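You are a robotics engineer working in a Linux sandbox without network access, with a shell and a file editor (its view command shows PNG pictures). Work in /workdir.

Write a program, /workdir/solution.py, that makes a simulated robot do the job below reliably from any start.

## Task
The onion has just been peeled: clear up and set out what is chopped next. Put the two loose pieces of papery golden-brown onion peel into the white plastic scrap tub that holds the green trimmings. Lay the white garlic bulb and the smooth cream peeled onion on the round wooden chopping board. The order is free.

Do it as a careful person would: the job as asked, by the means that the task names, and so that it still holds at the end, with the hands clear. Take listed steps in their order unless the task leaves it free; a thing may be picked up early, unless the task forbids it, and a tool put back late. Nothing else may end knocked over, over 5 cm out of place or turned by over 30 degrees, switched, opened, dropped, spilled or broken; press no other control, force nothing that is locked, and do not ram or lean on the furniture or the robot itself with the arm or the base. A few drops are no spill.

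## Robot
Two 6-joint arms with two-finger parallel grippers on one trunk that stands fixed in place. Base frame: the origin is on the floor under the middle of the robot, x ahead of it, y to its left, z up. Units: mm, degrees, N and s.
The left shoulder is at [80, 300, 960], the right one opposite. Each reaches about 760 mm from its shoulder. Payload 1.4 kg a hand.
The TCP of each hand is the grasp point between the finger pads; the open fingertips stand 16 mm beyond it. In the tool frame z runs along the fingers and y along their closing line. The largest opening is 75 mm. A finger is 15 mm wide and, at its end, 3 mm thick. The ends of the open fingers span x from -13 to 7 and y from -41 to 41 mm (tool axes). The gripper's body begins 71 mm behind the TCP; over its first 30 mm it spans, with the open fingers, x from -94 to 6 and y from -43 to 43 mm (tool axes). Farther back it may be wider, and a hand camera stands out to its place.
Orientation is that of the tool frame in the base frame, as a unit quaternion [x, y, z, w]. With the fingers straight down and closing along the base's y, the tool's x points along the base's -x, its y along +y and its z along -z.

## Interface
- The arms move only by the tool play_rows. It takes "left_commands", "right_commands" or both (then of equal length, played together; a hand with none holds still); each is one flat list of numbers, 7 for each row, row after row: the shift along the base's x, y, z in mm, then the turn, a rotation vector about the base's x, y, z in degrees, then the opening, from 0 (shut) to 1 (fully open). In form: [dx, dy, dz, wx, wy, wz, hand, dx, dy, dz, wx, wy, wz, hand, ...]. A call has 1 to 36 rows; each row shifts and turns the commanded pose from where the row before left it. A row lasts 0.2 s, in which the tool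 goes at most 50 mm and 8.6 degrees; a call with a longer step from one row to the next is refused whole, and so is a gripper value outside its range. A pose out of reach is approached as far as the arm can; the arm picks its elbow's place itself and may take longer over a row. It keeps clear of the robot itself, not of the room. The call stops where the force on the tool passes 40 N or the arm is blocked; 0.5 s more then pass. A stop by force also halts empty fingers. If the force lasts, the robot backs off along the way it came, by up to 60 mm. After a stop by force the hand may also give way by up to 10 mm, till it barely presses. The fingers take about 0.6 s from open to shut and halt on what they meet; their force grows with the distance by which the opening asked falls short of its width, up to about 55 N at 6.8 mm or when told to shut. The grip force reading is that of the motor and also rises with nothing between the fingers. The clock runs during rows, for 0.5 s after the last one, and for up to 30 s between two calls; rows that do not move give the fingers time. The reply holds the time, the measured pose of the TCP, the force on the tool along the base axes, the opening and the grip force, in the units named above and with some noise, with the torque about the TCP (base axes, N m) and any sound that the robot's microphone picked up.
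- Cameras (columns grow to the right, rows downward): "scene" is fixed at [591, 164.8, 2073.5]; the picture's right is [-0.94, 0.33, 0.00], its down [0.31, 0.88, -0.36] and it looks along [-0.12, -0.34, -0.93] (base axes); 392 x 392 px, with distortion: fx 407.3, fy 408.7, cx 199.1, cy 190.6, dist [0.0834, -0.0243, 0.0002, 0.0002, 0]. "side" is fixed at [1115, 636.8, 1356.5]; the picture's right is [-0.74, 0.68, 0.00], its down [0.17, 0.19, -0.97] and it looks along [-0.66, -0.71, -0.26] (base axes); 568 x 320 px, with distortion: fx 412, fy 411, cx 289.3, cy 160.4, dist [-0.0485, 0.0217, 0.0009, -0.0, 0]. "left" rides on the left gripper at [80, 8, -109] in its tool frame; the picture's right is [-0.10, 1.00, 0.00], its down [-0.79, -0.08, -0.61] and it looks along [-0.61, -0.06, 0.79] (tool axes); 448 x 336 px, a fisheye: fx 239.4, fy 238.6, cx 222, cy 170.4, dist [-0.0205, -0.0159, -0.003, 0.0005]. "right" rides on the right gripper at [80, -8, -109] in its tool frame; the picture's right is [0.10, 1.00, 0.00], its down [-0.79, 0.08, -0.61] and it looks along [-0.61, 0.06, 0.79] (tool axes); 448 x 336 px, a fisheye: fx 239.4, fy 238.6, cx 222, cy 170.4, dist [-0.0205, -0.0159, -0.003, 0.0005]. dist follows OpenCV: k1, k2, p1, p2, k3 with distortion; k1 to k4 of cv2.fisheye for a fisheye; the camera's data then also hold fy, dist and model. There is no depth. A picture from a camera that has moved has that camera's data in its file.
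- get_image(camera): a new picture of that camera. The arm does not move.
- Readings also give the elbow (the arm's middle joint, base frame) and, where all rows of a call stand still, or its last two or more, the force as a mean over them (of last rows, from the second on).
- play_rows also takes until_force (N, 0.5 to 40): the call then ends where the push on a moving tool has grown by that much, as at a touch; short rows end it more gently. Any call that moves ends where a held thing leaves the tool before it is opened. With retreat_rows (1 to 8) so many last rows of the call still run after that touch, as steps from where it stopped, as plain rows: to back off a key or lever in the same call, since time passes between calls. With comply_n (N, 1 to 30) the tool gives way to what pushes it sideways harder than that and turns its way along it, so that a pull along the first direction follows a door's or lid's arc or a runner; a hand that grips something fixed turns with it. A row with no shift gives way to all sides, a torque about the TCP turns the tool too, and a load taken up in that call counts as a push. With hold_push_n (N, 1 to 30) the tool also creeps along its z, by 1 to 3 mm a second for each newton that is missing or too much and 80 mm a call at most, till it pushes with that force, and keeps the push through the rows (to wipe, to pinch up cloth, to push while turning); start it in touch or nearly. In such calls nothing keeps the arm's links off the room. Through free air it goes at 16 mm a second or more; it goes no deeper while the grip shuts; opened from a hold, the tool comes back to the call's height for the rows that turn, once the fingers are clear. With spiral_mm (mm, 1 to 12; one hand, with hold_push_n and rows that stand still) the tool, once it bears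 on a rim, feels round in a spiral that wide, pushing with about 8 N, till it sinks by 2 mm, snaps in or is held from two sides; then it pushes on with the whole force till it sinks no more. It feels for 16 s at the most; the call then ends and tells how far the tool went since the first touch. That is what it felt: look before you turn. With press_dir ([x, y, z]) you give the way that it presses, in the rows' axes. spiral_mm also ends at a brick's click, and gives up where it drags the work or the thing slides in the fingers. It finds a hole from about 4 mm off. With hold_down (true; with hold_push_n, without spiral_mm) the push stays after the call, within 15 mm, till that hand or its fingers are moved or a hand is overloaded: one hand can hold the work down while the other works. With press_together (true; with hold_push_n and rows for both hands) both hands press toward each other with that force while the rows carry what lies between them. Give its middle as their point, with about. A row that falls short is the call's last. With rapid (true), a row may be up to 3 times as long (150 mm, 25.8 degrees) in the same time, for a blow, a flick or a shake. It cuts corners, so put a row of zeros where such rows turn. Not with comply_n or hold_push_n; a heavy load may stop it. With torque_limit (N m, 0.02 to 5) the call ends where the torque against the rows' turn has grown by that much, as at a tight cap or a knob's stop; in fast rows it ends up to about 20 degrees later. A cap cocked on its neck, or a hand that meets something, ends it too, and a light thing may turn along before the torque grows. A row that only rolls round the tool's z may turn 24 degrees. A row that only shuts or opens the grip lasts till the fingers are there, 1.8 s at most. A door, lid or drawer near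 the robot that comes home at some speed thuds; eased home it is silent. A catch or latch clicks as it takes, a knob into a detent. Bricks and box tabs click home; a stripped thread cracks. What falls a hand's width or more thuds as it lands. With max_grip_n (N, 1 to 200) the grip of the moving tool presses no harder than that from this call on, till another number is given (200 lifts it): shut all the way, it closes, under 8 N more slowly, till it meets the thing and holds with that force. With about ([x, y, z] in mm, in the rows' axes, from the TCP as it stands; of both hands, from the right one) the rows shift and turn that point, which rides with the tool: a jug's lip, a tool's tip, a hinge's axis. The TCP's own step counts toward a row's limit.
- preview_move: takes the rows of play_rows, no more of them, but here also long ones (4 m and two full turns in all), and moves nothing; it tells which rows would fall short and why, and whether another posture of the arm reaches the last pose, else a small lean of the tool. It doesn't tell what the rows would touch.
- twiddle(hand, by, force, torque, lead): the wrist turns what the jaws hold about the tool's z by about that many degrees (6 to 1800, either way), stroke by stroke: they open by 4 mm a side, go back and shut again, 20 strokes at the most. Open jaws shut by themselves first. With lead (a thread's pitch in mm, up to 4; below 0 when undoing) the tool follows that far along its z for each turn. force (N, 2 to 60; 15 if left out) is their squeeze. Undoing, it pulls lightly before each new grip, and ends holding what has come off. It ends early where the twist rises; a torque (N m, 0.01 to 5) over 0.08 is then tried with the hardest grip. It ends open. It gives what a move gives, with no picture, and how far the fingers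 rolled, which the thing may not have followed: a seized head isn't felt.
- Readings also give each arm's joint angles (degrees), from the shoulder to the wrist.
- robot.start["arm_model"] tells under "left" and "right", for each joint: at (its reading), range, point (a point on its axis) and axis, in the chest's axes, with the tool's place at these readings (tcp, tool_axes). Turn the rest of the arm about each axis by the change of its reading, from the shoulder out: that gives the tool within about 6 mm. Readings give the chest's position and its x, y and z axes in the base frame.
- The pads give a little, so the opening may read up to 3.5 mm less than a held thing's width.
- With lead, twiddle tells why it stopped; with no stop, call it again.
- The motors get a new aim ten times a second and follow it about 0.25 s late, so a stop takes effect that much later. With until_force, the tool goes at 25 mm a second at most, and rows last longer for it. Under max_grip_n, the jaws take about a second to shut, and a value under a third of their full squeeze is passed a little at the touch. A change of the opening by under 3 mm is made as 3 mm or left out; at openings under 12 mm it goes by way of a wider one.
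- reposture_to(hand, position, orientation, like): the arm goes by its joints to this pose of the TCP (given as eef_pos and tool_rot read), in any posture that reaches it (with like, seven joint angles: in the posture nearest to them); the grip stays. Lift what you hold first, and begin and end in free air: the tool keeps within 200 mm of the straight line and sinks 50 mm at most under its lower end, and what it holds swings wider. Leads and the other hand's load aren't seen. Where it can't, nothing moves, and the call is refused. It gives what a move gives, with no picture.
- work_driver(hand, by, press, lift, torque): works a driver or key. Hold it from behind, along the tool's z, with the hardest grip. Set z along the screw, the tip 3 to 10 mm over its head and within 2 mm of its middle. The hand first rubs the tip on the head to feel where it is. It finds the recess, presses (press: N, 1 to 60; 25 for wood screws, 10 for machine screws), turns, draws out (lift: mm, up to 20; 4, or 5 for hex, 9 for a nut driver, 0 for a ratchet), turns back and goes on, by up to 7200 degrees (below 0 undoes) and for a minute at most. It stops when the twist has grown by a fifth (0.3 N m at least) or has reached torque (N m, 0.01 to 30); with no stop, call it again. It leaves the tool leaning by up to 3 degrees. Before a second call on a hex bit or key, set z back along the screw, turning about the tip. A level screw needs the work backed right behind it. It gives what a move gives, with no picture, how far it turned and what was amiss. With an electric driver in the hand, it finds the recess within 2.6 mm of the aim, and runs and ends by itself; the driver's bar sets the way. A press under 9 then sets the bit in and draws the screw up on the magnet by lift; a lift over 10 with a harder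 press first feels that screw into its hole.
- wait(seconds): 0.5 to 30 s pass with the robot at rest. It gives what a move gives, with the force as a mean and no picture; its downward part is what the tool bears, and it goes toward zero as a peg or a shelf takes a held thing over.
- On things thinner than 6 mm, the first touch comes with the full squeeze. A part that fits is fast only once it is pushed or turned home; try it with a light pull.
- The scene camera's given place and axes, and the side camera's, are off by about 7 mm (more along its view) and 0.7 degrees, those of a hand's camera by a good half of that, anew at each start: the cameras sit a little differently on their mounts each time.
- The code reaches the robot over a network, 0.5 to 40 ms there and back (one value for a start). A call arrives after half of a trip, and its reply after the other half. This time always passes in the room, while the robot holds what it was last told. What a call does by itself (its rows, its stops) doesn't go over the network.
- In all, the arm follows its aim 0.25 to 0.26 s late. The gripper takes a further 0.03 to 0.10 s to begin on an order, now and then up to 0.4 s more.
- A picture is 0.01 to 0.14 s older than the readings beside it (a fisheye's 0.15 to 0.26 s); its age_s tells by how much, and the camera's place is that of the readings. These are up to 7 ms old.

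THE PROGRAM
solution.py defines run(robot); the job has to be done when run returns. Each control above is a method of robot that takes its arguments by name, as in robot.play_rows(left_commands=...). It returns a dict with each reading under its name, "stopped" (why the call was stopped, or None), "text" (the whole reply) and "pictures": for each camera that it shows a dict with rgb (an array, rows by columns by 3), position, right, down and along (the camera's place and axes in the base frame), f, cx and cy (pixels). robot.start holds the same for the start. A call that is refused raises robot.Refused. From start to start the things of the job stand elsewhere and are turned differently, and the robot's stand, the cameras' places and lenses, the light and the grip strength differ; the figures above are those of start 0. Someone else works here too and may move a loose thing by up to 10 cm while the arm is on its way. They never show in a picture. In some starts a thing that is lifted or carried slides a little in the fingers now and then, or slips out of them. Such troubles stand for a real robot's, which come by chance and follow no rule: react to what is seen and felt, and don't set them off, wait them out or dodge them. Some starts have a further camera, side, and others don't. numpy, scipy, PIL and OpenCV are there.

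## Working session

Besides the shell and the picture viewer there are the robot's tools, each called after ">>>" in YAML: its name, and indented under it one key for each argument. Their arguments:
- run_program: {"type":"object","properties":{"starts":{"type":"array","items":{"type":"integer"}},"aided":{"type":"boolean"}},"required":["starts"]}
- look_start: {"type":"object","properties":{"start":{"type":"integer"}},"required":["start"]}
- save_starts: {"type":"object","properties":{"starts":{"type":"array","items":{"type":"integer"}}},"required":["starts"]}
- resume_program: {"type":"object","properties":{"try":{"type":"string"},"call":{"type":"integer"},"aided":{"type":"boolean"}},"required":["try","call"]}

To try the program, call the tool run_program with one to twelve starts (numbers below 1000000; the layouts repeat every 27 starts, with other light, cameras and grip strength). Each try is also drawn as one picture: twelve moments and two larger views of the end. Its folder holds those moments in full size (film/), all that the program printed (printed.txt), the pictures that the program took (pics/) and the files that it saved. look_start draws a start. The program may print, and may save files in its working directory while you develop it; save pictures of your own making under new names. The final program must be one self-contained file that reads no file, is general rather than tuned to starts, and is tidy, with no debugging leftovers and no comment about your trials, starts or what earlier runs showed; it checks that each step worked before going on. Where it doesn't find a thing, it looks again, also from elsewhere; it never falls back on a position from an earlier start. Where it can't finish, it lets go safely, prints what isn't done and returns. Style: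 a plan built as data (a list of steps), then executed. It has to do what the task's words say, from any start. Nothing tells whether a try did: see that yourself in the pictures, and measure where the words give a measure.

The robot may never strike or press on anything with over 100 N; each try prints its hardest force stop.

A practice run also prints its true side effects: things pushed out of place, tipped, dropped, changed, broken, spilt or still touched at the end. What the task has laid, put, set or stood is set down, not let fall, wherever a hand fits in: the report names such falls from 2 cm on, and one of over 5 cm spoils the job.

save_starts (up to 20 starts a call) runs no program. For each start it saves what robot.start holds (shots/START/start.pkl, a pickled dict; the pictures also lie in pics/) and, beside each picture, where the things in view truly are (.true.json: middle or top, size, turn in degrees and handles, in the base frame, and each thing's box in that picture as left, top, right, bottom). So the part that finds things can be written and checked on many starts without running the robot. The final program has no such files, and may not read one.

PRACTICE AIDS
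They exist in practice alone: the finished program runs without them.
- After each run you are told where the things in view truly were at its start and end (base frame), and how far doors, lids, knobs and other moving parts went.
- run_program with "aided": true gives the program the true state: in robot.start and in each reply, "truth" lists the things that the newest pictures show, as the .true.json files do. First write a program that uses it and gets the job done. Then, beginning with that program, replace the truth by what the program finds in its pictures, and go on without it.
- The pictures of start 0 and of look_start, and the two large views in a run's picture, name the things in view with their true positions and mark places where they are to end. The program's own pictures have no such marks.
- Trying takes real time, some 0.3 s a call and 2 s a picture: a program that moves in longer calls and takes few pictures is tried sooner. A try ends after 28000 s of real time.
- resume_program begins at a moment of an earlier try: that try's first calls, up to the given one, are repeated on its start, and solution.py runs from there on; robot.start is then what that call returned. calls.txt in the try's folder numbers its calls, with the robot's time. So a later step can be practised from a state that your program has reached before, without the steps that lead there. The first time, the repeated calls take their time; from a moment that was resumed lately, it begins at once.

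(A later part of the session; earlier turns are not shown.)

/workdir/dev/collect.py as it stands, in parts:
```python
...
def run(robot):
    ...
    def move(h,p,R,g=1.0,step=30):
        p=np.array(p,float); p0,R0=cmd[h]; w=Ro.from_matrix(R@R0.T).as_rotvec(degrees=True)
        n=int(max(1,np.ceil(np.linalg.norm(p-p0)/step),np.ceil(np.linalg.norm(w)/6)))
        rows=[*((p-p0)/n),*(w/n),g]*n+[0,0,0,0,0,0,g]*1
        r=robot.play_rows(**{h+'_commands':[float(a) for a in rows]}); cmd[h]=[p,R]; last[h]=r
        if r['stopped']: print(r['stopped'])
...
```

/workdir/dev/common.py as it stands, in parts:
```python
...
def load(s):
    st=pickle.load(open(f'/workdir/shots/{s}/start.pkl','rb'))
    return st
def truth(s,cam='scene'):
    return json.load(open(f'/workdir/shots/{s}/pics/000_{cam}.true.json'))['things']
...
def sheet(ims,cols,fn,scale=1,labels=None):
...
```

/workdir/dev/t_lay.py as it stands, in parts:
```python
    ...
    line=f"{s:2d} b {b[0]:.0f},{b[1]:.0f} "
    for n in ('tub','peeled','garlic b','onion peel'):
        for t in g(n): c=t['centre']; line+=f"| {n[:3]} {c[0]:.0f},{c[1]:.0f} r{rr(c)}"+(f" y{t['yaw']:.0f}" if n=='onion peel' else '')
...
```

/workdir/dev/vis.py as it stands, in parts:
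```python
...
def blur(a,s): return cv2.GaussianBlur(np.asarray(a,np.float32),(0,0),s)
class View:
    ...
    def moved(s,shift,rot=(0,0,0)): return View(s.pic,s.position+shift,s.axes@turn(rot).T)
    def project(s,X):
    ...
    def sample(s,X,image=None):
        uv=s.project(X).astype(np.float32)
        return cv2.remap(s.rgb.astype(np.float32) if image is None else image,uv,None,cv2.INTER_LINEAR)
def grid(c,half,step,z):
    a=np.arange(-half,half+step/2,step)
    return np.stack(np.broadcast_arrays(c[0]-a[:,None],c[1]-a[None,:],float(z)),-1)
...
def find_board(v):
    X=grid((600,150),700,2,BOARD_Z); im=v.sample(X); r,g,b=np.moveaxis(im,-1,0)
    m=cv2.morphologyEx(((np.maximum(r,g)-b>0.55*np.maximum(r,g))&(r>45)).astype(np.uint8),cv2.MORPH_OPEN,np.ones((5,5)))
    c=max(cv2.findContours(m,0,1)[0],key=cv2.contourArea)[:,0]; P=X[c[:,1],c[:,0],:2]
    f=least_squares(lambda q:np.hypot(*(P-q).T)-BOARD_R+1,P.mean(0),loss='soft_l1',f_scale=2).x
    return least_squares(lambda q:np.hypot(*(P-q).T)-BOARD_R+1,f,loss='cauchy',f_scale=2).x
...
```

View /tmp/a.png

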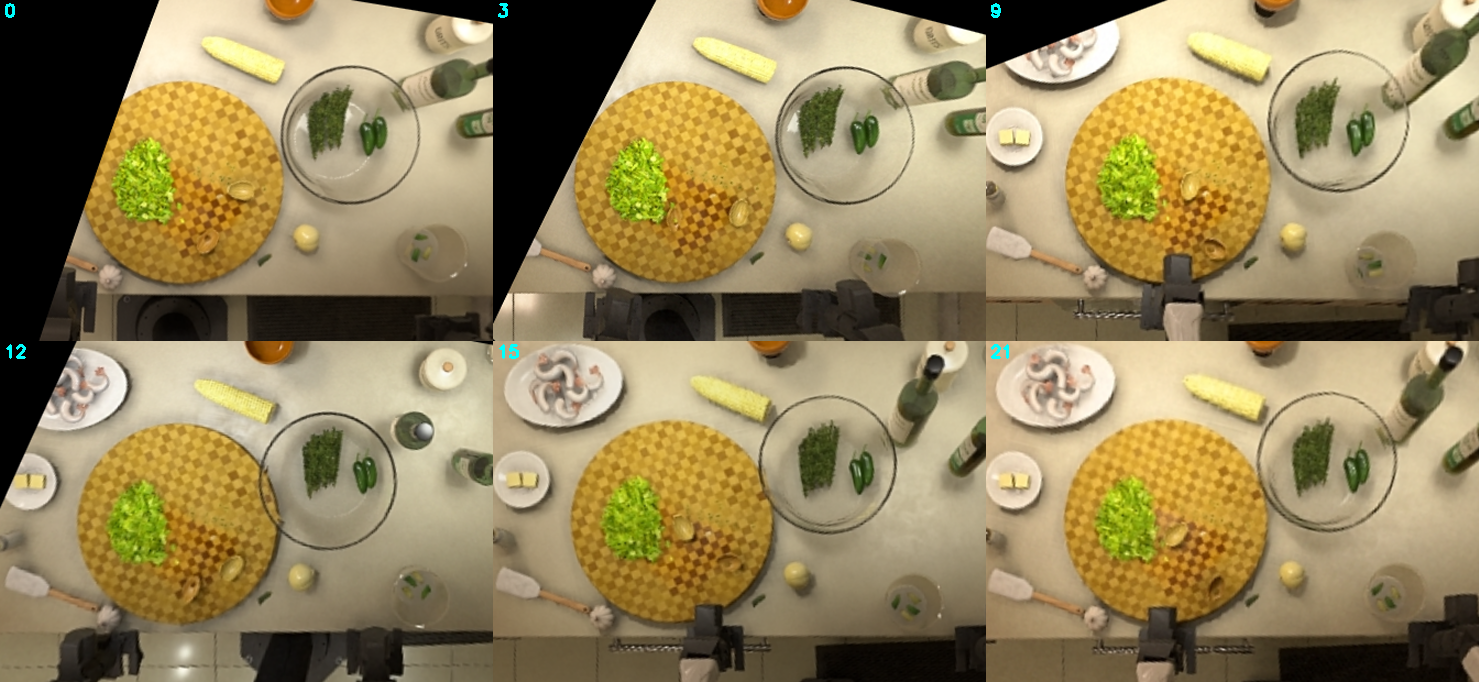

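```bash
cd /workdir/dev; cat ../runs/005_start{0,9,15,11}/reg.txt; cat > t_col.py <<'E'
from common import *
from vis import *
np.set_printoptions(precision=2,suppress=True,linewidth=200)
def chroma(c): return np.stack([np.log((c[...,0]+5)/(c[...,1]+5)),np.log((c[...,2]+5)/(c[...,1]+5)),np.log(c[...,1]+5)],-1)
R={}; ims=[]
for s in range(40):
    v=View(load(s)['pictures']['scene']); T=truth(s); b=np.array([t['centre'] for t in T if 'board' in t['name']][0]); v=v.moved(np.r_[b[:2]-find_board(v),0])
    X=grid(b,420,6,910); c=v.sample(X); d=np.hypot(*np.moveaxis(X[...,:2]-b[:2],-1,0)); m=(d>240)&(X[...,0]>b[0]-240)&(c.max(-1)>60)
    ref=np.median(chroma(c[m]),0); R.setdefault('ref',[]).append(ref)
    for n in ('peeled onion','garlic bulb'):
        c=np.array([t['centre'] for t in T if t['name']==n][0]); R.setdefault(n,[]).append(np.median(chroma(v.sample(grid(c,14,2,c[2]))).reshape(-1,3),0)-ref)
        if s<24: 
            im=v.sample(grid(c,60,1,c[2])); ch=chroma(blur(im,2))-ref
            ims.append(np.vstack([im,np.clip(128+np.stack([ch[...,0]*900,ch[...,2]*0,ch[...,1]*500],-1),0,255)]).astype(np.uint8))
    R.setdefault('board',[]).append(np.median(chroma(v.sample(grid(b+[60,-100,0],40,2,940))).reshape(-1,3),0)-ref)
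for k,a in R.items(): print(k,np.mean(a,0),np.std(a,0),np.min(a,0),np.max(a,0))
sheet(ims,12,'/tmp/a.png',1)
E
python3 t_col.py
```

```text
../runs/005_start0
  l survey 0.72 155 [ 2.6 -3.7 -1.4][ 2.6 -6.9  4.7]
  l garlic 0.48 105 [ 2.8 -2.7 -2.6][ 8.  -2.1  3.5]
  r peel0 0.59 144 [-2.8  0.3  3.5][ 1.9 -4.4 -4.7]
  r peel1 0.69 132 [-3.   0.6  3.3][-0.2 -3.8 -5.5]
  r onion 0.70 94 [-1.   1.4  3.6][-1.1 -0.6 -1.3]
  r tub: none
  r other 0.72 179 [-3.  -0.2  3.3][ 1.3 -3.4 -4.6]
../runs/005_start9
  l survey 0.66 172 [ 2.7  2.1 -3.3][-3.3  0.3 -2.2]
  l peel0 0.59 136 [ 2.7  1.7 -3.7][-2.7  2.  -0.7]
  l peel1 0.68 138 [ 3.1  2.2 -2.8][-2.7 -0.7 -4.7]
  l garlic 0.69 141 [ 0.2  2.7 -3.6][-2.6 -2.4  0. ]
  l onion 0.90 81 [ 4.2  0.4 -3.1][-2.2  3.4 -5.7]
  r tub 0.35 104 [ 0.7  1.4 -2.9][-6.9 -2.1  1.6]
  r other 0.38 153 [-0.7  2.5 -2. ][-5.4 -5.1 -7.9]
../runs/005_start15
  l survey 0.74 180 [-0.2 -1.5  2.5][0.8 2.  3.9]
  l peel0 0.62 127 [-0.3 -1.5  2.6][0.8 1.3 4.4]
  l peel1 0.75 139 [-0.7 -1.3  2.5][-0.3  1.3  3.4]
  l garlic 0.64 108 [ 0.4 -1.2  2.6][2.  2.3 2.1]
  l onion 0.73 119 [-0.4 -1.7  2.6][0.9 2.  6.4]
  r tub 0.35 71 [-1.6 -1.2  0.7][6.7 2.8 3.5]
  r other 0.48 173 [-1.5 -1.9 -0.1][ 4.1  0.8 -0.5]
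../runs/005_start11
  l garlic 0.52 119 [0.7 1.7 3.5][ 2.4  9.4 -2.7]
  l other 0.63 188 [0.3 2.6 3. ][ 2.8 11.4 -6.5]
  r survey 0.79 192 [-1.6  0.1  0.3][ 0.  -1.8 -2. ]
  r peel0 0.68 166 [-1.7  0.2  0.3][ 0.2 -1.  -2.5]
  r peel1 0.69 125 [-1.4  0.5  0.2][-0.4  0.2 -3.2]
  r onion 0.71 121 [-1.1  0.8  0.5][-0.7  1.1 -1. ]
  r tub: none
ref [ 0.08 -0.2   5.2 ] [0.02 0.02 0.07] [ 0.03 -0.24  5.04] [ 0.12 -0.14  5.32]
peeled onion [ 0.05 -0.33 -0.01] [0.01 0.03 0.11] [ 0.03 -0.38 -0.23] [ 0.06 -0.26  0.18]
garlic bulb [ 0.05  0.03 -0.19] [0.01 0.01 0.19] [ 0.01 -0.   -0.98] [0.07 0.09 0.03]
board [ 0.15 -0.76 -0.06] [0.   0.02 0.04] [ 0.14 -0.8  -0.12] [ 0.16 -0.74  0.04]
```

View /tmp/a.png

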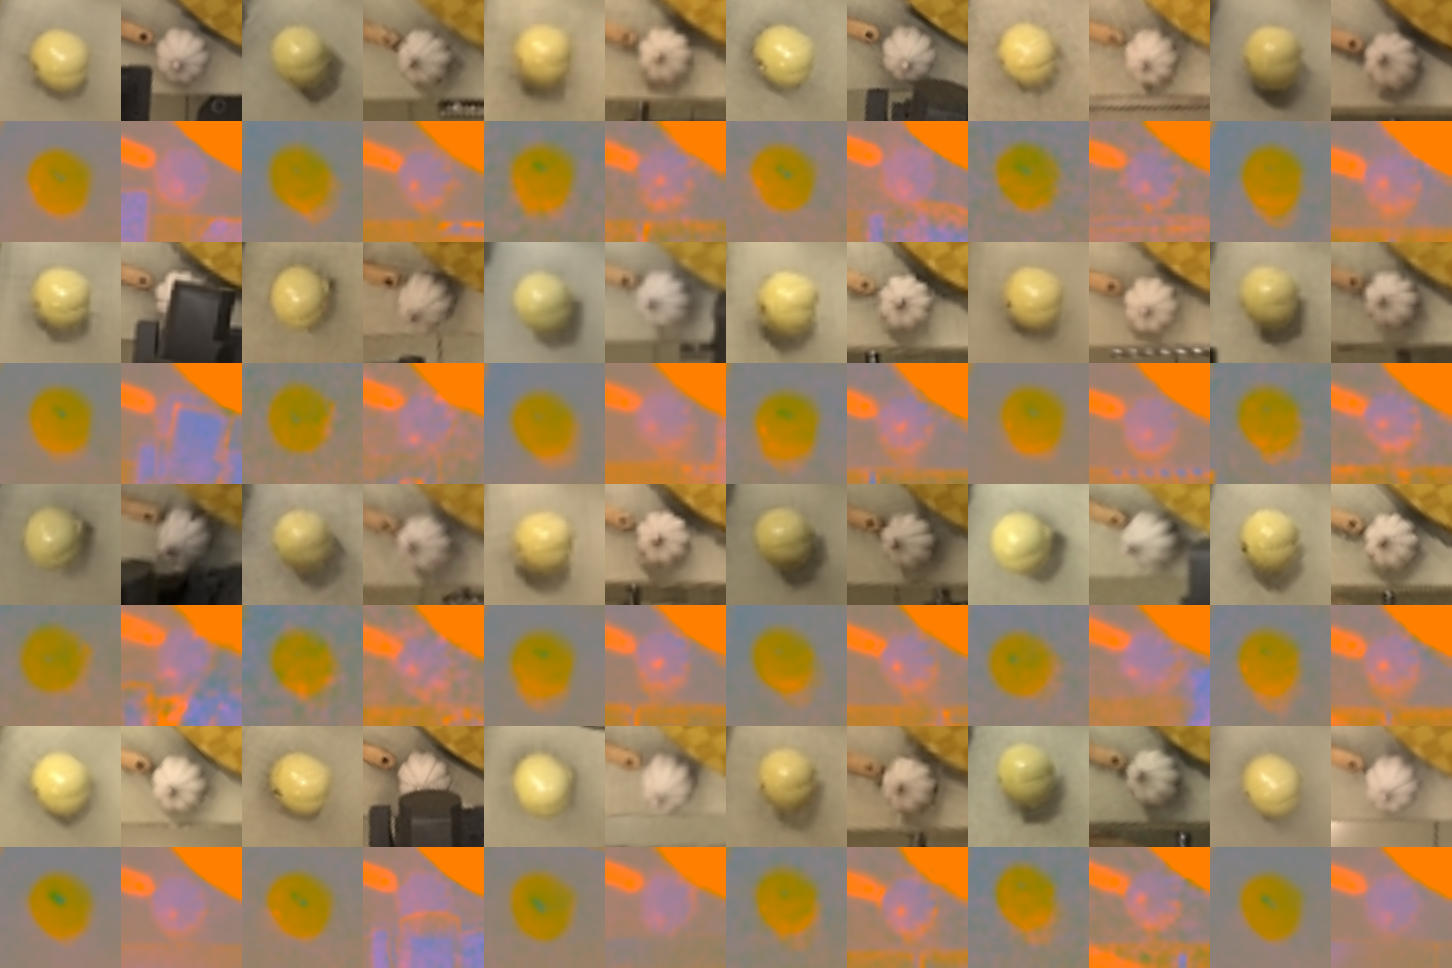

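```bash
cd /workdir/dev; cat > t_tub.py <<'E'
from common import *
from vis import *
ims=[]
for d in sorted(glob.glob('../runs/005_*')):
    sc,T,out=pickle.load(open(d+'/reg.pkl','rb')); c=np.array([t['centre'] for t in T if 'tub' in t['name']][0])
    o=out['tub'][1]; v=o[2] if o[2] is not None and o[3][2]>25 else o[1]
    for w,z in ((sc,995),(v,995),(v,912)):
        im=w.sample(grid(c,85,1,z)); m=np.median(im); im=np.clip((im-m)*2.2+140,0,255).astype(np.uint8)
        for a in range(0,360,30):
            r=62 if z>950 else 48; cv2.circle(im,(int(85+r*np.cos(np.radians(a))),int(85+r*np.sin(np.radians(a)))),1,(255,0,0),-1)
        ims.append(im)
sheet(ims,9,'/tmp/a.png',1)
E
python3 t_tub.py
```

```text
(no output)
```

View /tmp/a.png

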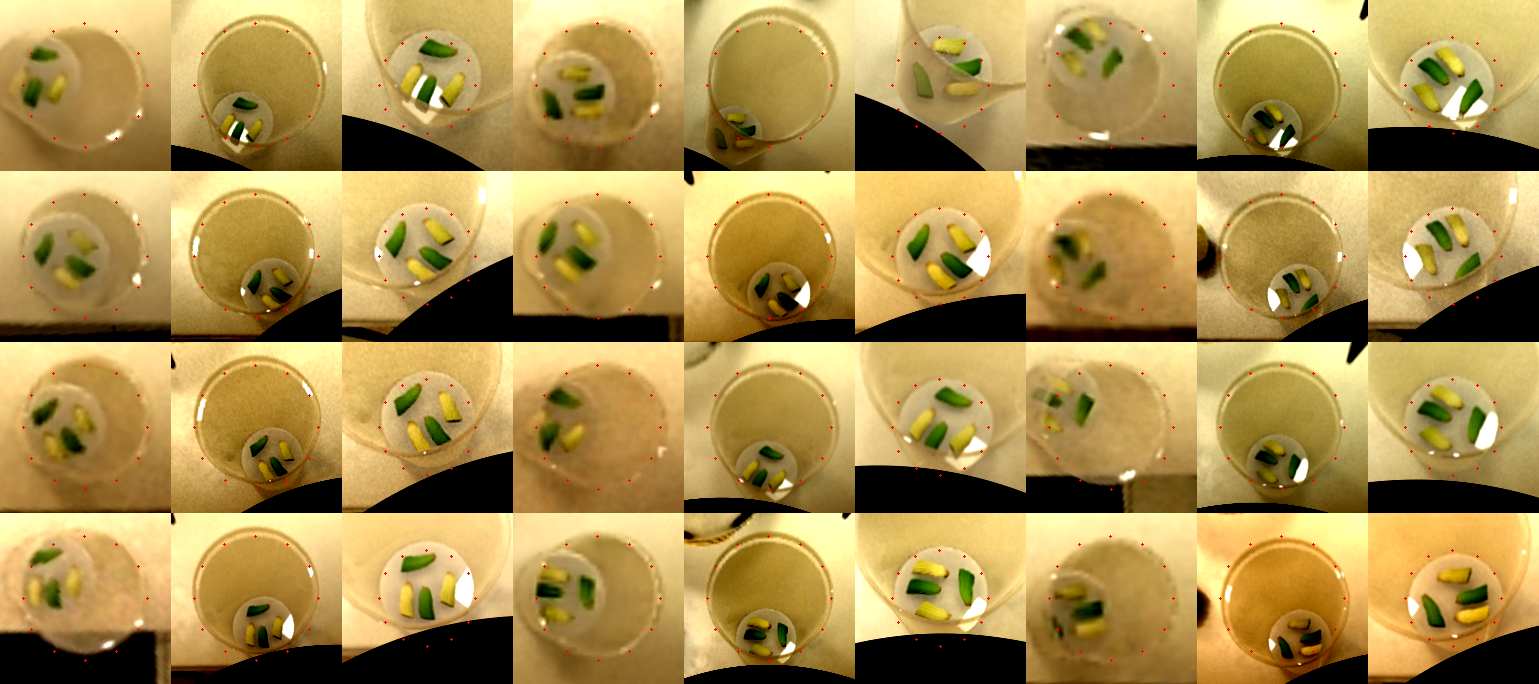

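```bash
cd /workdir/dev; cat > t_tip.py <<'E'
from common import *
from vis import *
np.set_printoptions(precision=1,suppress=True,linewidth=200)
ims=[]
for d in sorted(glob.glob('../runs/005_*')):
    sc,T,out=pickle.load(open(d+'/reg.pkl','rb'))
    for tag in ('survey','other'):
        h,v,m,f,arm=out[tag][0]; p=np.array(arm[h+'_eef_pos']); R=Ro.from_quat(arm[h+'_tool_rot']).as_matrix()
        uv=v.project(p+np.array([[7,37.5,16],[7,-37.5,16],[-5,37.5,16],[-5,-37.5,16],[7,37.5,-30],[7,-37.5,-30]])@R.T)
        im=cv2.resize(v.rgb,None,fx=3,fy=3,interpolation=cv2.INTER_CUBIC)
        for a in uv: cv2.circle(im,tuple(int(x) for x in np.round(a*3+1)),2,(0,255,255),-1)
        ims.append(np.hstack([im[3*120:3*185,3*140:3*180],im[3*120:3*185,3*265:3*305]]))
sheet(ims,6,'/tmp/a.png',1)
E
python3 t_tip.py
```

```text
(no output)
```

View /tmp/a.png

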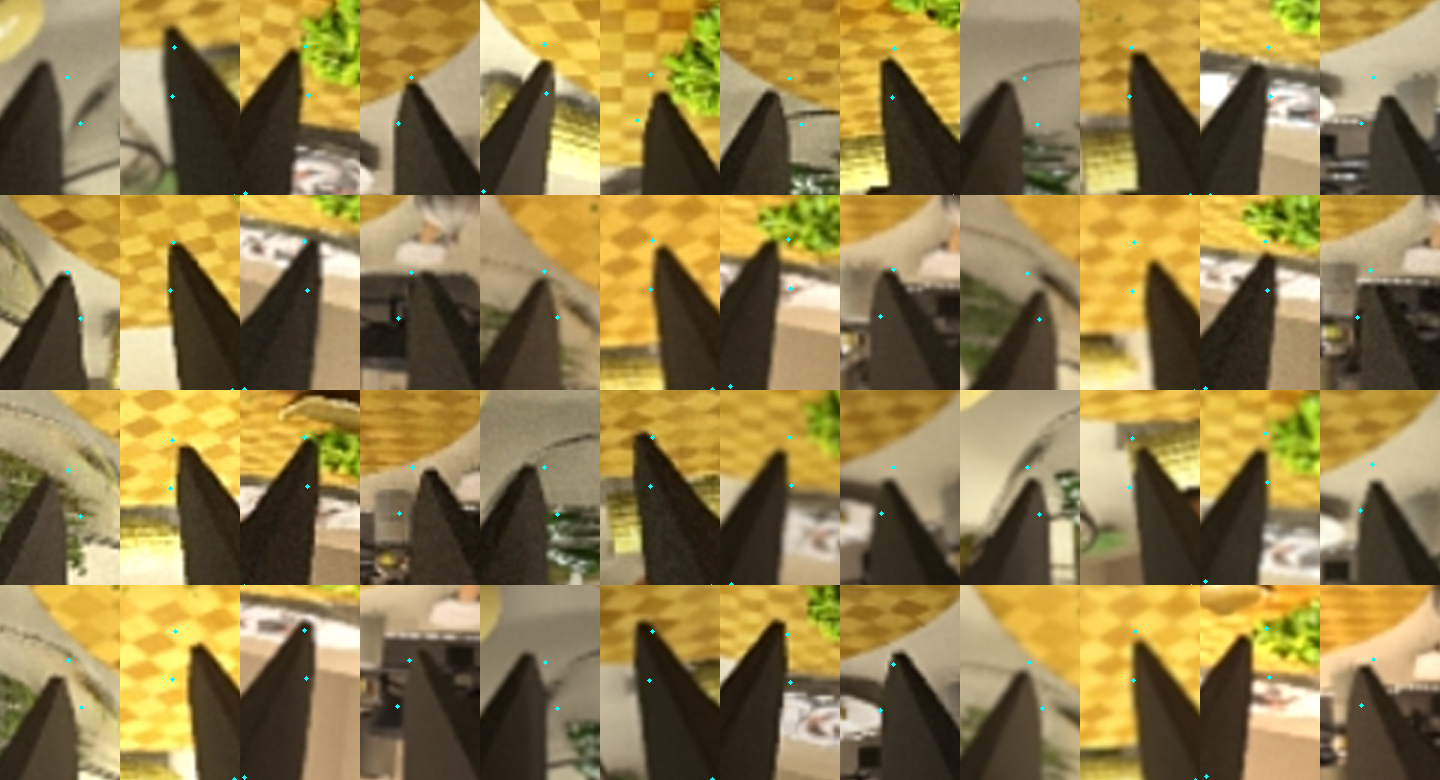

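```bash
cd /workdir/dev; cat > t_tip2.py <<'E'
from common import *
from vis import *
np.set_printoptions(precision=1,suppress=True,linewidth=200)
def mount(views,p,R,tip=(6.5,38.5,15)):
    v=views[-1]; grey=np.max([w.rgb.max(-1) for w in views],0).astype(np.float32)
    tips=p+np.array([tip,np.multiply(tip,[1,-1,1])])@R.T; found=[]
    for u,w in np.round(v.project(tips)).astype(int):
        cut=cv2.resize(grey[w-18:w+32,u-22:u+23],None,fx=4,fy=4,interpolation=cv2.INTER_CUBIC)
        dark=np.percentile(cut[-40:],20); light=np.percentile(cut[:100],50)
        n,lab=cv2.connectedComponents((cut<0.55*dark+0.45*light).astype(np.uint8))
        i,j=np.nonzero(lab==np.bincount(lab[-8:].ravel(),minlength=2)[1:].argmax()+1)
        found.append([u-22+(j[i<i.min()+6].mean()-1.5)/4,w-18+(i.min()-1.5)/4])
    f=least_squares(lambda t:(v.moved(R@t).project(tips)-found).ravel(),np.zeros(3))
    return f.x,abs(f.fun).max()
A=[]
for d in sorted(glob.glob('../runs/005_*')):
    sc,T,out=pickle.load(open(d+'/reg.pkl','rb')); line=d[-7:]
    for h in ('left','right'):
        L=[o for k in out for o in out[k] if o[0]==h]; arm=L[-1][4]; p=np.array(arm[h+'_eef_pos']); R=Ro.from_quat(arm[h+'_tool_rot']).as_matrix()
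        a=mount([o[1] for o in L],p,R); b=mount([o[1] for o in L[-3:]],p,R); A.append(a[0]); line+=f' | {a[0]} {a[1]:.1f} {b[0]} {b[1]:.1f}'
    print(line)
print(np.mean(A,0),np.std(A,0))
E
python3 t_tip2.py
```

```text
_start0 | [-6.8  2.4  2. ] 0.1 [-6.8  2.4  2. ] 0.1 | [-0.7  1.2  1.4] 0.2 [-0.7  1.2  1.4] 0.4
start11 | [0.1 2.7 2. ] 0.1 [0.1 2.7 2. ] 0.1 | [ 1.3 -1.3  2.4] 0.0 [ 1.4 -1.3  2.3] 0.0
start12 | [-3.4  1.   5.8] 0.7 [-3.3  1.   5.7] 0.7 | [-1.1 -0.3  6.8] 0.1 [-1.3 -0.4  6.9] 0.1
start15 | [-0.2  0.  -1.5] 0.1 [-0.3  0.  -1.5] 0.0 | [-0.4 -2.4 -1.6] 0.2 [-0.4 -2.4 -1.7] 0.3
start18 | [-0.7 -1.2  1.5] 0.2 [-0.6 -1.1  1.4] 0.4 | [-1.   2.5  0.4] 0.2 [-1.   2.5  0.5] 0.2
_start2 | [ 3.2 -3.2  1. ] 0.2 [ 3.2 -3.2  1. ] 0.2 | [ 2.1 -1.6 -0.4] 0.0 [-7.1 -4.9 13.4] 1.4
start21 | [-4.5  0.8  8.3] 0.3 [-4.4  0.8  8.3] 0.2 | [-1.4 -2.5  0.9] 0.2 [-1.3 -2.5  0.8] 0.2
start25 | [-1.3  3.2 -1.3] 0.1 [-1.3  3.3 -1.2] 0.1 | [ 2.8  1.3 -0.7] 0.2 [ 2.9  1.4 -1. ] 0.1
_start3 | [ 2.4 -1.8 -1.2] 0.1 [ 2.4 -1.8 -1.2] 0.1 | [ 2.4 -0.   1.4] 0.2 [ 2.4 -0.   1.3] 0.1
_start4 | [-3.1 -1.4  8.9] 0.1 [-3.  -1.4  8.8] 0.1 | [-2.8 -1.1 -1.3] 0.6 [-2.8 -1.1 -1.4] 0.6
_start6 | [-2.7  2.9 -1.9] 0.0 [-2.6  2.9 -2.3] 0.1 | [-4.4  0.7  0.7] 0.1 [-4.4  0.8  0.4] 0.0
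_start9 | [0.7 0.1 0.8] 0.1 [0.7 0.1 0.6] 0.3 | [-0.2  3.4  1.5] 0.1 [-0.1  3.4  1.4] 0.1
[-0.8  0.2  1.5] [2.5 1.9 3. ]
```

```bash
cd /workdir/dev; cat > t_ring.py <<'E'
from common import *
from vis import *
from peel3 import seen
np.set_printoptions(precision=1,suppress=True,linewidth=200)
def rings(v,X,radius,faint=0.004,soft=1.0):
    step=X[0,0,0]-X[1,0,0]; g=np.log(blur(v.sample(X).sum(-1),soft/step)+30)
    d=(cv2.Sobel(g,-1,1,0)+1j*cv2.Sobel(g,-1,0,1))/(8*step)
    e=blur(abs(d)**2,2/step)+faint**2; f=d*d; f=(blur(f.real,1.5/step)+1j*blur(f.imag,1.5/step))/e
    n=int(radius/step)+4; k=np.arange(-n,n+1)*step; k=k[None]+1j*k[:,None]
    w=np.exp(-0.5*((abs(k)-radius)/2)**2); k=w*np.exp(2j*np.angle(k))/w.sum()
    return sum(cv2.filter2D(a.astype(np.float32),-1,b,borderType=cv2.BORDER_CONSTANT) for a,b in ((f.real,k.real),(f.imag,k.imag)))
def peak(X,S):
    k=np.unravel_index(S.argmax(),S.shape); return X[k],S[k]
if __name__=='__main__':
  for s in range(40):
    v=View(load(s)['pictures']['scene']); T=truth(s); b=np.array([t['centre'] for t in T if 'board' in t['name']][0]); v=v.moved(np.r_[b[:2]-find_board(v),0])
    c=np.array([t['centre'] for t in T if 'tub' in t['name']][0]); X=grid(b-[0,150,0],650,2,995); line=f'{s}'
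    for faint in (0.002,0.004):
        S=rings(v,X,62,faint)*(X[...,0]>b[0]-260)*(X[...,0]<720); d=np.hypot(*np.moveaxis(X[...,:2]-c[:2],-1,0))
        p,a=peak(X,S*(d<25)); q,o=peak(X,S*(d>25)); line+=f' | {(p-c)[:2]} {a:.2f} other {o:.2f} {(q-b)[:2]}'
    X=grid(b+[120,-350,0],220,2,1020); r=max((peak(X,rings(v,X,R))[::-1]+(R,) for R in range(124,156,2)),key=lambda a:a[0])
    print(line,'| bowl %.2f'%r[0],(r[1]-b)[:2],r[2],v.position-b)
E
python3 t_ring.py
```

```text
0 | [-3.  5.] 0.72 other 0.50 [ 104. -278.] | [-3.  5.] 0.69 other 0.47 [ 104. -278.] | bowl 0.98 [  98. -342.] 144 [ -14.7  112.7 1148.5]
1 | [2. 4.] 0.67 other 0.89 [ 82. 314.] | [2. 6.] 0.64 other 0.88 [ 82. 314.] | bowl 0.92 [ 102. -346.] 140 [-182.6 -286.8 1223. ]
2 | [3. 1.] 0.60 other 0.98 [ 80. 328.] | [3. 1.] 0.57 other 0.97 [ 80. 328.] | bowl 0.93 [ 100. -342.] 146 [-303.1   65.1 1135. ]
3 | [4. 7.] 0.68 other 0.38 [  22. -326.] | [4. 7.] 0.66 other 0.36 [  22. -326.] | bowl 0.97 [ 104. -336.] 142 [  60.4  183.5 1070.1]
4 | [7. 3.] 0.69 other 0.45 [-120. -112.] | [7. 3.] 0.67 other 0.44 [-120. -112.] | bowl 0.96 [ 106. -340.] 144 [  -3.5  -55.6 1214.4]
5 | [-2.  3.] 0.70 other 0.45 [  58. -706.] | [-2.  3.] 0.66 other 0.44 [  72. -720.] | bowl 0.96 [  96. -346.] 144 [-452.7  -91.7 1147.3]
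6 | [4. 5.] 0.66 other 0.85 [ 82. 328.] | [4. 5.] 0.64 other 0.85 [ 82. 328.] | bowl 0.95 [ 104. -342.] 144 [-135.3   70.3 1101.2]
7 | [9. 3.] 0.63 other 0.48 [-124. -440.] | [7. 5.] 0.59 other 0.45 [-124. -440.] | bowl 0.96 [ 110. -344.] 140 [ 280.4 -317.  1103.4]
8 | [-6.  4.] 0.75 other 1.02 [ 90. 314.] | [-6.  4.] 0.69 other 1.01 [ 90. 314.] | bowl 0.95 [ 100. -350.] 140 [-195.  -313.  1267.2]
9 | [-3. -4.] 0.64 other 0.99 [ 76. 334.] | [-3. -4.] 0.60 other 0.98 [ 76. 334.] | bowl 0.89 [  98. -348.] 146 [-376.8  118.9 1107.9]
10 | [ 3. -4.] 0.78 other 0.68 [ 82. 334.] | [ 3. -4.] 0.75 other 0.68 [ 82. 334.] | bowl 0.96 [ 106. -344.] 146 [-129.3   76.8 1161.7]
11 | [3. 5.] 0.75 other 0.98 [ 78. 320.] | [1. 5.] 0.72 other 0.97 [ 76. 318.] | bowl 0.95 [ 102. -344.] 140 [-354.8 -137.5 1184.3]
12 | [ 7. 11.] 0.65 other 0.48 [-136. -526.] | [ 7. 11.] 0.61 other 0.44 [-136. -526.] | bowl 0.95 [ 108. -338.] 138 [ 222.8 -382.3 1093.1]
13 | [3. 1.] 0.66 other 0.99 [ 82. 314.] | [1. 1.] 0.63 other 0.98 [ 82. 314.] | bowl 0.94 [ 104. -348.] 140 [-229.7 -303.5 1214.7]
14 | [-1.  3.] 0.58 other 0.96 [ 82. 328.] | [-1.  3.] 0.55 other 0.95 [ 82. 328.] | bowl 0.90 [  96. -344.] 146 [-332.1  104.9 1122.2]
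15 | [5. 7.] 0.62 other 0.97 [ 80. 312.] | [5. 7.] 0.59 other 0.96 [ 80. 312.] | bowl 0.94 [ 100. -346.] 142 [-269.9 -275.5 1205.3]
16 | [-1.  8.] 0.58 other 0.36 [-118.  314.] | [-1.  8.] 0.55 other 0.34 [ -36. -182.] | bowl 0.96 [ 102. -346.] 142 [  23.5 -514.4 1142.4]
17 | [-2.  6.] 0.63 other 0.98 [ 76. 322.] | [-2.  6.] 0.61 other 0.97 [ 76. 322.] | bowl 0.93 [  98. -342.] 144 [-376.8  -57.3 1156. ]
18 | [-2.  3.] 0.76 other 0.44 [  18. -356.] | [-2.  3.] 0.73 other 0.41 [  18. -356.] | bowl 0.97 [ 104. -346.] 146 [ -67.5  -51.7 1214.1]
19 | [0. 8.] 0.66 other 0.37 [  20. -330.] | [0. 8.] 0.64 other 0.35 [  20. -330.] | bowl 0.97 [ 102. -338.] 144 [  68.5  180.5 1076.6]
20 | [3. 3.] 0.59 other 0.43 [ 82. 324.] | [3. 3.] 0.54 other 0.40 [ 82. 324.] | bowl 0.98 [ 108. -342.] 142 [ 343.5 -100.8 1140.9]
21 | [7. 1.] 0.77 other 0.96 [ 76. 320.] | [7. 1.] 0.73 other 0.95 [ 76. 320.] | bowl 0.91 [ 106. -344.] 146 [-288.1 -118.6 1164.9]
22 | [13.  7.] 0.63 other 0.94 [ 74. 306.] | [13.  7.] 0.59 other 0.93 [ 74. 306.] | bowl 0.96 [ 100. -342.] 140 [-413.5 -255.  1160.1]
23 | [-2. -2.] 0.70 other 0.46 [-258.    0.] | [-2. -2.] 0.68 other 0.45 [-258.    2.] | bowl 0.98 [ 106. -344.] 146 [ 141.3   36.3 1177.6]
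24 | [3. 5.] 0.71 other 0.99 [ 78. 314.] | [3. 5.] 0.68 other 0.98 [ 78. 314.] | bowl 0.95 [ 102. -346.] 140 [-307.9 -236.9 1130.3]
25 | [ 3. -3.] 0.57 other 0.71 [ 82. 344.] | [ 3. -3.] 0.54 other 0.69 [ 82. 344.] | bowl 0.96 [ 102. -342.] 146 [ -78.4  327.9 1414.9]
26 | [-4. -3.] 0.76 other 0.35 [-134.  332.] | [-4. -3.] 0.73 other 0.34 [-136.  332.] | bowl 0.95 [ 102. -354.] 140 [  56.  -371.  1128.4]
27 | [1. 3.] 0.74 other 0.57 [ 64. 294.] | [1. 3.] 0.72 other 0.56 [ 64. 294.] | bowl 0.97 [ 102. -348.] 142 [-265.3 -282.  1162.9]
28 | [-2.  4.] 0.69 other 0.41 [ 82. 322.] | [-2.  4.] 0.66 other 0.38 [ 82. 322.] | bowl 0.98 [ 102. -346.] 144 [ 185.  -187.7 1201.3]
29 | [-1.  7.] 0.76 other 0.46 [-174. -420.] | [-1.  5.] 0.74 other 0.41 [-258.  216.] | bowl 0.98 [ 100. -342.] 144 [  19.1   14.7 1171.3]
30 | [4. 3.] 0.76 other 0.47 [-170. -434.] | [4. 3.] 0.73 other 0.42 [-170. -434.] | bowl 0.98 [ 108. -340.] 142 [  56.3    7.9 1114.9]
31 | [-1.  7.] 0.69 other 0.79 [ 82. 320.] | [-1.  7.] 0.66 other 0.76 [ 82. 322.] | bowl 0.95 [ 102. -342.] 146 [-153.4   22.3 1203.8]
32 | [ 0. -3.] 0.80 other 0.75 [ 76. 296.] | [ 0. -3.] 0.78 other 0.74 [ 82. 306.] | bowl 0.95 [ 100. -352.] 144 [-255.2 -422.3 1190.3]
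33 | [4. 1.] 0.73 other 0.79 [ 82. 326.] | [ 4. -1.] 0.71 other 0.77 [ 82. 326.] | bowl 0.97 [ 104. -346.] 144 [ -86.   -47.5 1115.3]
34 | [1. 1.] 0.75 other 1.01 [100. 318.] | [1. 1.] 0.70 other 1.00 [100. 318.] | bowl 0.97 [ 108. -346.] 142 [ 123.6 -178.  1160.4]
35 | [-4.  4.] 0.73 other 1.03 [ 88. 324.] | [-4.  2.] 0.66 other 1.02 [ 88. 324.] | bowl 0.94 [ 100. -348.] 148 [-230.5 -110.8 1254.2]
36 | [-1.  6.] 0.72 other 0.46 [-182. -432.] | [-1.  6.] 0.69 other 0.42 [  68. -322.] | bowl 0.97 [ 100. -342.] 144 [ -39.9   55.7 1162.8]
37 | [1. 4.] 0.78 other 0.85 [ 82. 318.] | [1. 4.] 0.76 other 0.83 [ 82. 318.] | bowl 0.94 [ 100. -344.] 144 [-186.7 -182.6 1178.7]
38 | [5. 5.] 0.69 other 0.68 [ 82. 310.] | [5. 5.] 0.64 other 0.64 [ 82. 310.] | bowl 0.96 [ 104. -348.] 142 [ -12.4 -267.  1207.5]
39 | [-5.  3.] 0.73 other 0.35 [   4. -166.] | [-5.  3.] 0.70 other 0.34 [   4. -166.] | bowl 0.96 [ 102. -348.] 140 [ 253.  -356.2 1084.4]
```

```bash
cd /workdir/dev; cat > main.py <<'E'
"""Clears the onion peel into the scrap tub and lays the garlic and the onion on the chopping board.

The scene camera gives a map of the counter. Hand pictures are matched to the board's chequer in that
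map, which corrects the readings of the soft arms. The peel has the colour of the board, so it is found
by its relief, from several views. A peel that is too far from the tub for one arm is set down between
the arms and taken on by the other.

Units are mm, degrees and N. A pose is (x, y, z, heading, outward tilt) of the TCP.
"""
import itertools
from collections import Counter, namedtuple

import cv2
import numpy as np
from scipy.ndimage import maximum_filter
from scipy.optimize import least_squares
from scipy.spatial.transform import Rotation

COUNTER_Z, BOARD_Z, BOARD_R = 910.0, 940.0, 228.0
TUB_Z, TUB_R = 995.0, 62.0
BOWL_Z = 1010.0
WIDE_OPEN = 75.0
TILTS = np.arange(4.0, 45.0, 4.0)
IMPOSSIBLE = 1e4
TRIES = 6

# belly and grasp: heights of the widest part and of the TCP; widths: what the jaws may read in a hold
Kind = namedtuple("Kind", "name radius height belly grasp grip widths")
PEEL = Kind("onion peel", 31, 28, 15, 20, 4, (8, 68))
GARLIC = Kind("garlic bulb", 27, 51, 22, 28, 10, (40, 68))
ONION = Kind("peeled onion", 29, 58, 27, 28, 10, (44, 70))

Sighting = namedtuple("Sighting", "kind place heading score")  # place: on the ground under the thing
Step = namedtuple("Step", "kind goal count")

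PLAN = [
    Step(PEEL, "in the tub", 1),
    Step(PEEL, "in the tub", 2),
    Step(ONION, "on the board", 1),
    Step(GARLIC, "on the board", 1),
]


class Trouble(Exception):
    """A part of a step did not work out."""


# ---------------------------------------------------------------------------------------- geometry

def turn(degrees):
    return Rotation.from_rotvec(degrees, degrees=True).as_matrix()


def turn_of(matrix):
    return Rotation.from_matrix(matrix).as_rotvec(degrees=True)


def unit(vectors):
    return vectors / np.linalg.norm(vectors, axis=-1, keepdims=True)


def toward(degrees):
    """Level unit vectors with these headings."""
    angle = np.radians(degrees)
    return np.stack([np.cos(angle), np.sin(angle), 0 * angle], -1)


def apart(a, b):
    """Distance as seen from above."""
    return np.hypot(a[..., 0] - b[..., 0], a[..., 1] - b[..., 1])


def askew(a, b):
    """Angle between two lines with these headings."""
    return np.abs((a - b + 90) % 180 - 90)


def grid(centre, half, step, z):
    """A square of points, as a top view: rows run along -x, columns along -y."""
    offsets = np.arange(-half, half + step / 2, step)
    return np.stack(np.broadcast_arrays(centre[0] - offsets[:, None], centre[1] - offsets, float(z)), -1)


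def poses_at(points, heading, tilt):
    return np.stack(np.broadcast_arrays(*np.moveaxis(points, -1, 0), heading, tilt), -1).astype(float)


def attitude(poses):
    """The tool's axes at these poses, as the columns of matrices."""
    angles = (poses[..., 3:] * [1, -1]).reshape(-1, 2)
    axes = Rotation.from_euler("ZY", angles, degrees=True).as_matrix()
    return axes.reshape(poses.shape[:-1] + (3, 3)) * [-1, 1, -1]


def shifted(poses, back=0.0, aside=0.0, up=0.0):
    """The poses drawn back along the fingers, moved along the closing line and raised."""
    points = poses[..., :3] + attitude(poses) @ [0, aside, -back] + [0, 0, up]
    return poses_at(points, poses[..., 3], poses[..., 4])


def placed(poses, points):
    """Points given in the tool's frame, at each of the poses."""
    return poses[..., None, :3] + points @ attitude(poses).swapaxes(-1, -2)


def finger_points(opening, side):
    sections = [(16, -5, 3), (8, -12, 4), (-2, -21, 6), (-12, -30, 8), (-25, -43, 13), (-38, -55, 18),
                (-52, -94, 23), (-68, -94, 23)]  # z, least x, thickness
    return np.array([(x, side * (opening / 2 + y), z) for z, least, thickness in sections
                     for x in np.linspace(least, 7, 2 + (7 - least) // 16) for y in (0, thickness)])


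def hand_points(opening):
    """The outline of the fingers, the gripper's body and the camera on its stalk."""
    body = itertools.product(np.linspace(-94, 6, 6), np.linspace(-43, 43, 5), [-71])
    stalk = itertools.product(np.linspace(-15, 80, 6), [0], [-115])
    camera = itertools.product((72, 100), (-24, 0, 24), (-130, -104))
    return np.vstack([finger_points(opening, 1), finger_points(opening, -1), *body, *stalk, *camera])


# ---------------------------------------------------------------------------------------- pictures

def blur(image, sigma):
    return cv2.GaussianBlur(np.asarray(image, np.float32), (0, 0), sigma)


def disc(radius):
    return cv2.getStructuringElement(cv2.MORPH_ELLIPSE, (2 * int(radius) + 1,) * 2)


def shrunk(mask, radius=1):
    return cv2.erode(mask.astype(np.uint8), disc(radius)) > 0


def grown(mask, radius=1):
    return cv2.dilate(mask.astype(np.uint8), disc(radius)) > 0


def ramp(values, zero, one):
    return np.clip((values - zero) / (one - zero), 0, 1).astype(np.float32)


def slopes(image, step):
    return np.dstack([cv2.Sobel(image, -1, 1, 0), cv2.Sobel(image, -1, 0, 1)]) / (8 * step)


def peak(points, scores):
    index = np.unravel_index(scores.argmax(), scores.shape)
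    return points[index].copy(), scores[index]


def is_brown(image):
    red, green, blue = np.moveaxis(image, -1, 0)
    return (blue < 0.5 * red) & (red > 1.04 * green) & (red > 45)


def is_green(image):
    red, green, blue = np.moveaxis(image, -1, 0)
    return (green > red) & (blue < 0.72 * green)


class View:
    """A picture with its camera's place and lens; free marks the pixels that the hand does not hide."""

    def __init__(self, picture, position=None, axes=None, free=None):
        self.picture = picture
        self.rgb = np.asarray(picture["rgb"], np.float32)
        self.position = np.array(picture["position"], float) if position is None else position
        self.axes = np.array([picture[k] for k in ("right", "down", "along")], float) if axes is None else axes
        self.free = np.ones(self.rgb.shape[:2], np.float32) if free is None else free
        self.lens = np.array([[picture["f"], 0, picture["cx"]],
                              [0, picture.get("fy", picture["f"]), picture["cy"]], [0, 0, 1.0]])
        self.dist = np.array(picture.get("dist", np.zeros(5)), float)
        self.fisheye = picture.get("model") == "fisheye"

    def moved(self, shift, twist=(0, 0, 0)):
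        return View(self.picture, self.position + shift, self.axes @ turn(twist).T, self.free)

    def project(self, points):
        x, y, z = np.moveaxis((points - self.position) @ self.axes.T, -1, 0)
        k = self.dist
        if self.fisheye:
            r = np.hypot(x, y) + 1e-9
            angle = np.minimum(np.arctan2(r, z), 1.4)
            scale = angle * np.polyval([*k[3::-1], 1], angle * angle) / r
            x, y = x * scale, y * scale
        else:
            x, y = x / np.maximum(z, 1), y / np.maximum(z, 1)
            r2 = x * x + y * y
            scale = np.polyval([k[4], k[1], k[0], 1], np.minimum(r2, 1))
            x, y = (x * scale + 2 * k[2] * x * y + k[3] * (r2 + 2 * x * x),
                    y * scale + 2 * k[3] * x * y + k[2] * (r2 + 2 * y * y))
        return np.stack([x, y], -1) * self.lens.diagonal()[:2] + self.lens[:2, 2]

    def on_plane(self, pixels, z):
        undistort = cv2.fisheye.undistortPoints if self.fisheye else cv2.undistortPoints
        flat = undistort(np.array(pixels, float).reshape(-1, 1, 2), self.lens, self.dist)[:, 0]
        rays = np.c_[flat, np.ones(len(flat))] @ self.axes
        return self.position + rays * (z - self.position[2]) / np.minimum(rays[:, 2:], -1e-3)

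    def sample(self, points, image=None):
        """The picture, or an image of its size, at a two-dimensional array of points."""
        pixels = self.project(points).astype(np.float32)
        return cv2.remap(self.rgb if image is None else image, pixels, None, cv2.INTER_LINEAR)

    def sees(self, points):
        return self.sample(points, self.free) > 0.99

    def tints(self, board):
        """Each pixel's redness, blueness and brightness against the bare counter, as logarithms."""
        logs = np.log(blur(self.rgb, 0.8) + 5)
        tints = np.dstack([logs[..., 0] - logs[..., 1], logs[..., 2] - logs[..., 1], logs[..., 1]])
        points = grid(board, 700, 8, COUNTER_Z)
        around = (apart(points, board) > BOARD_R + 15) & (points[..., 0] > board[0] - BOARD_R)
        samples = self.sample(points, tints)[around & self.sees(points) & (apart(points, self.position) < 600)]
        samples = samples[(samples[:, 1] > -0.45) & (samples[:, 2] > 4.2)]
        return tints - np.median(samples if len(samples) > 30 else tints.reshape(-1, 3), 0)


# ---------------------------------------------------------------------------------------- the board

def chequer(image, step):
    """The wood's pattern with even contrast, and where there is wood."""
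    wood = shrunk(is_brown(image)).astype(np.float32)

    def smooth(values, sigma):
        return blur(values * wood, sigma / step) / (blur(wood, sigma / step) + 1e-3)

    grey = np.log(image[..., 0] + image[..., 1] + 10)
    detail = smooth(grey, 1.8) - smooth(grey, 11)
    return detail / np.sqrt(smooth(detail * detail, 14) + 4e-4) * wood, wood


def landmarks(image, step):
    """Pattern, wood and greens as the channels of one image."""
    red, green, blue = np.moveaxis(image, -1, 0)
    top = np.maximum(red, green) + 1
    vivid = ramp(1 - blue / top, 0.42, 0.62)
    greens = vivid * ramp((green - red) / top, -0.05, 0.05)
    channels = np.dstack([0.7 * chequer(image, step)[0], vivid - greens - 0.5, greens - 0.15])
    return (channels * shrunk(top > 45)[..., None]).astype(np.float32)


class Board:
    """The board as the scene camera shows it: the reference for the hand cameras."""

    def __init__(self, scene):
        self.scene = scene
        self.centre = self.find_centre(scene)
        self.points = grid(self.centre, 260, 2, BOARD_Z)
        self.image = scene.sample(self.points)
        inside = apart(self.points, self.centre) < BOARD_R - 4
        self.pattern, self.wood = (layer * inside for layer in chequer(self.image, 2))

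    @staticmethod
    def find_centre(scene):
        points = grid((600, 150), 700, 2, BOARD_Z)
        image = scene.sample(points)
        vivid = (image[..., 2] < 0.45 * image[..., :2].max(-1)) & (image[..., 0] > 45)
        outlines = cv2.findContours(grown(shrunk(vivid, 2), 2).astype(np.uint8), cv2.RETR_EXTERNAL,
                                    cv2.CHAIN_APPROX_NONE)[0]
        outline = max(outlines, key=cv2.contourArea, default=None)
        if outline is None or cv2.contourArea(outline) < 15000:
            raise Trouble("the board is not in view")
        rim = points[outline[:, 0, 1], outline[:, 0, 0]]
        centre = rim[:, :2].mean(0)
        for loss in ("soft_l1", "cauchy"):
            centre = least_squares(lambda c: apart(rim, c) - BOARD_R + 1, centre, loss=loss, f_scale=2).x
        return np.r_[centre, BOARD_Z]

    def ground(self, points):
        return np.where(apart(points, self.centre) < BOARD_R, BOARD_Z, COUNTER_Z)

    def locate(self, view, wide):
        """The view moved to where it fits the board, or None."""
        span, reach, keep = (7.5, 11, 6) if wide else (1.5, 3, 2)
        points = grid(self.centre, 240, 4, BOARD_Z)
        known = landmarks(self.scene.sample(grid(self.centre, 240 + 4 * reach, 4, BOARD_Z)), 4)
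        slant = apart(points, view.position) / (view.position[2] - BOARD_Z)
        weight = (1 / (1 + (slant / 2) ** 4)).astype(np.float32)[..., None]
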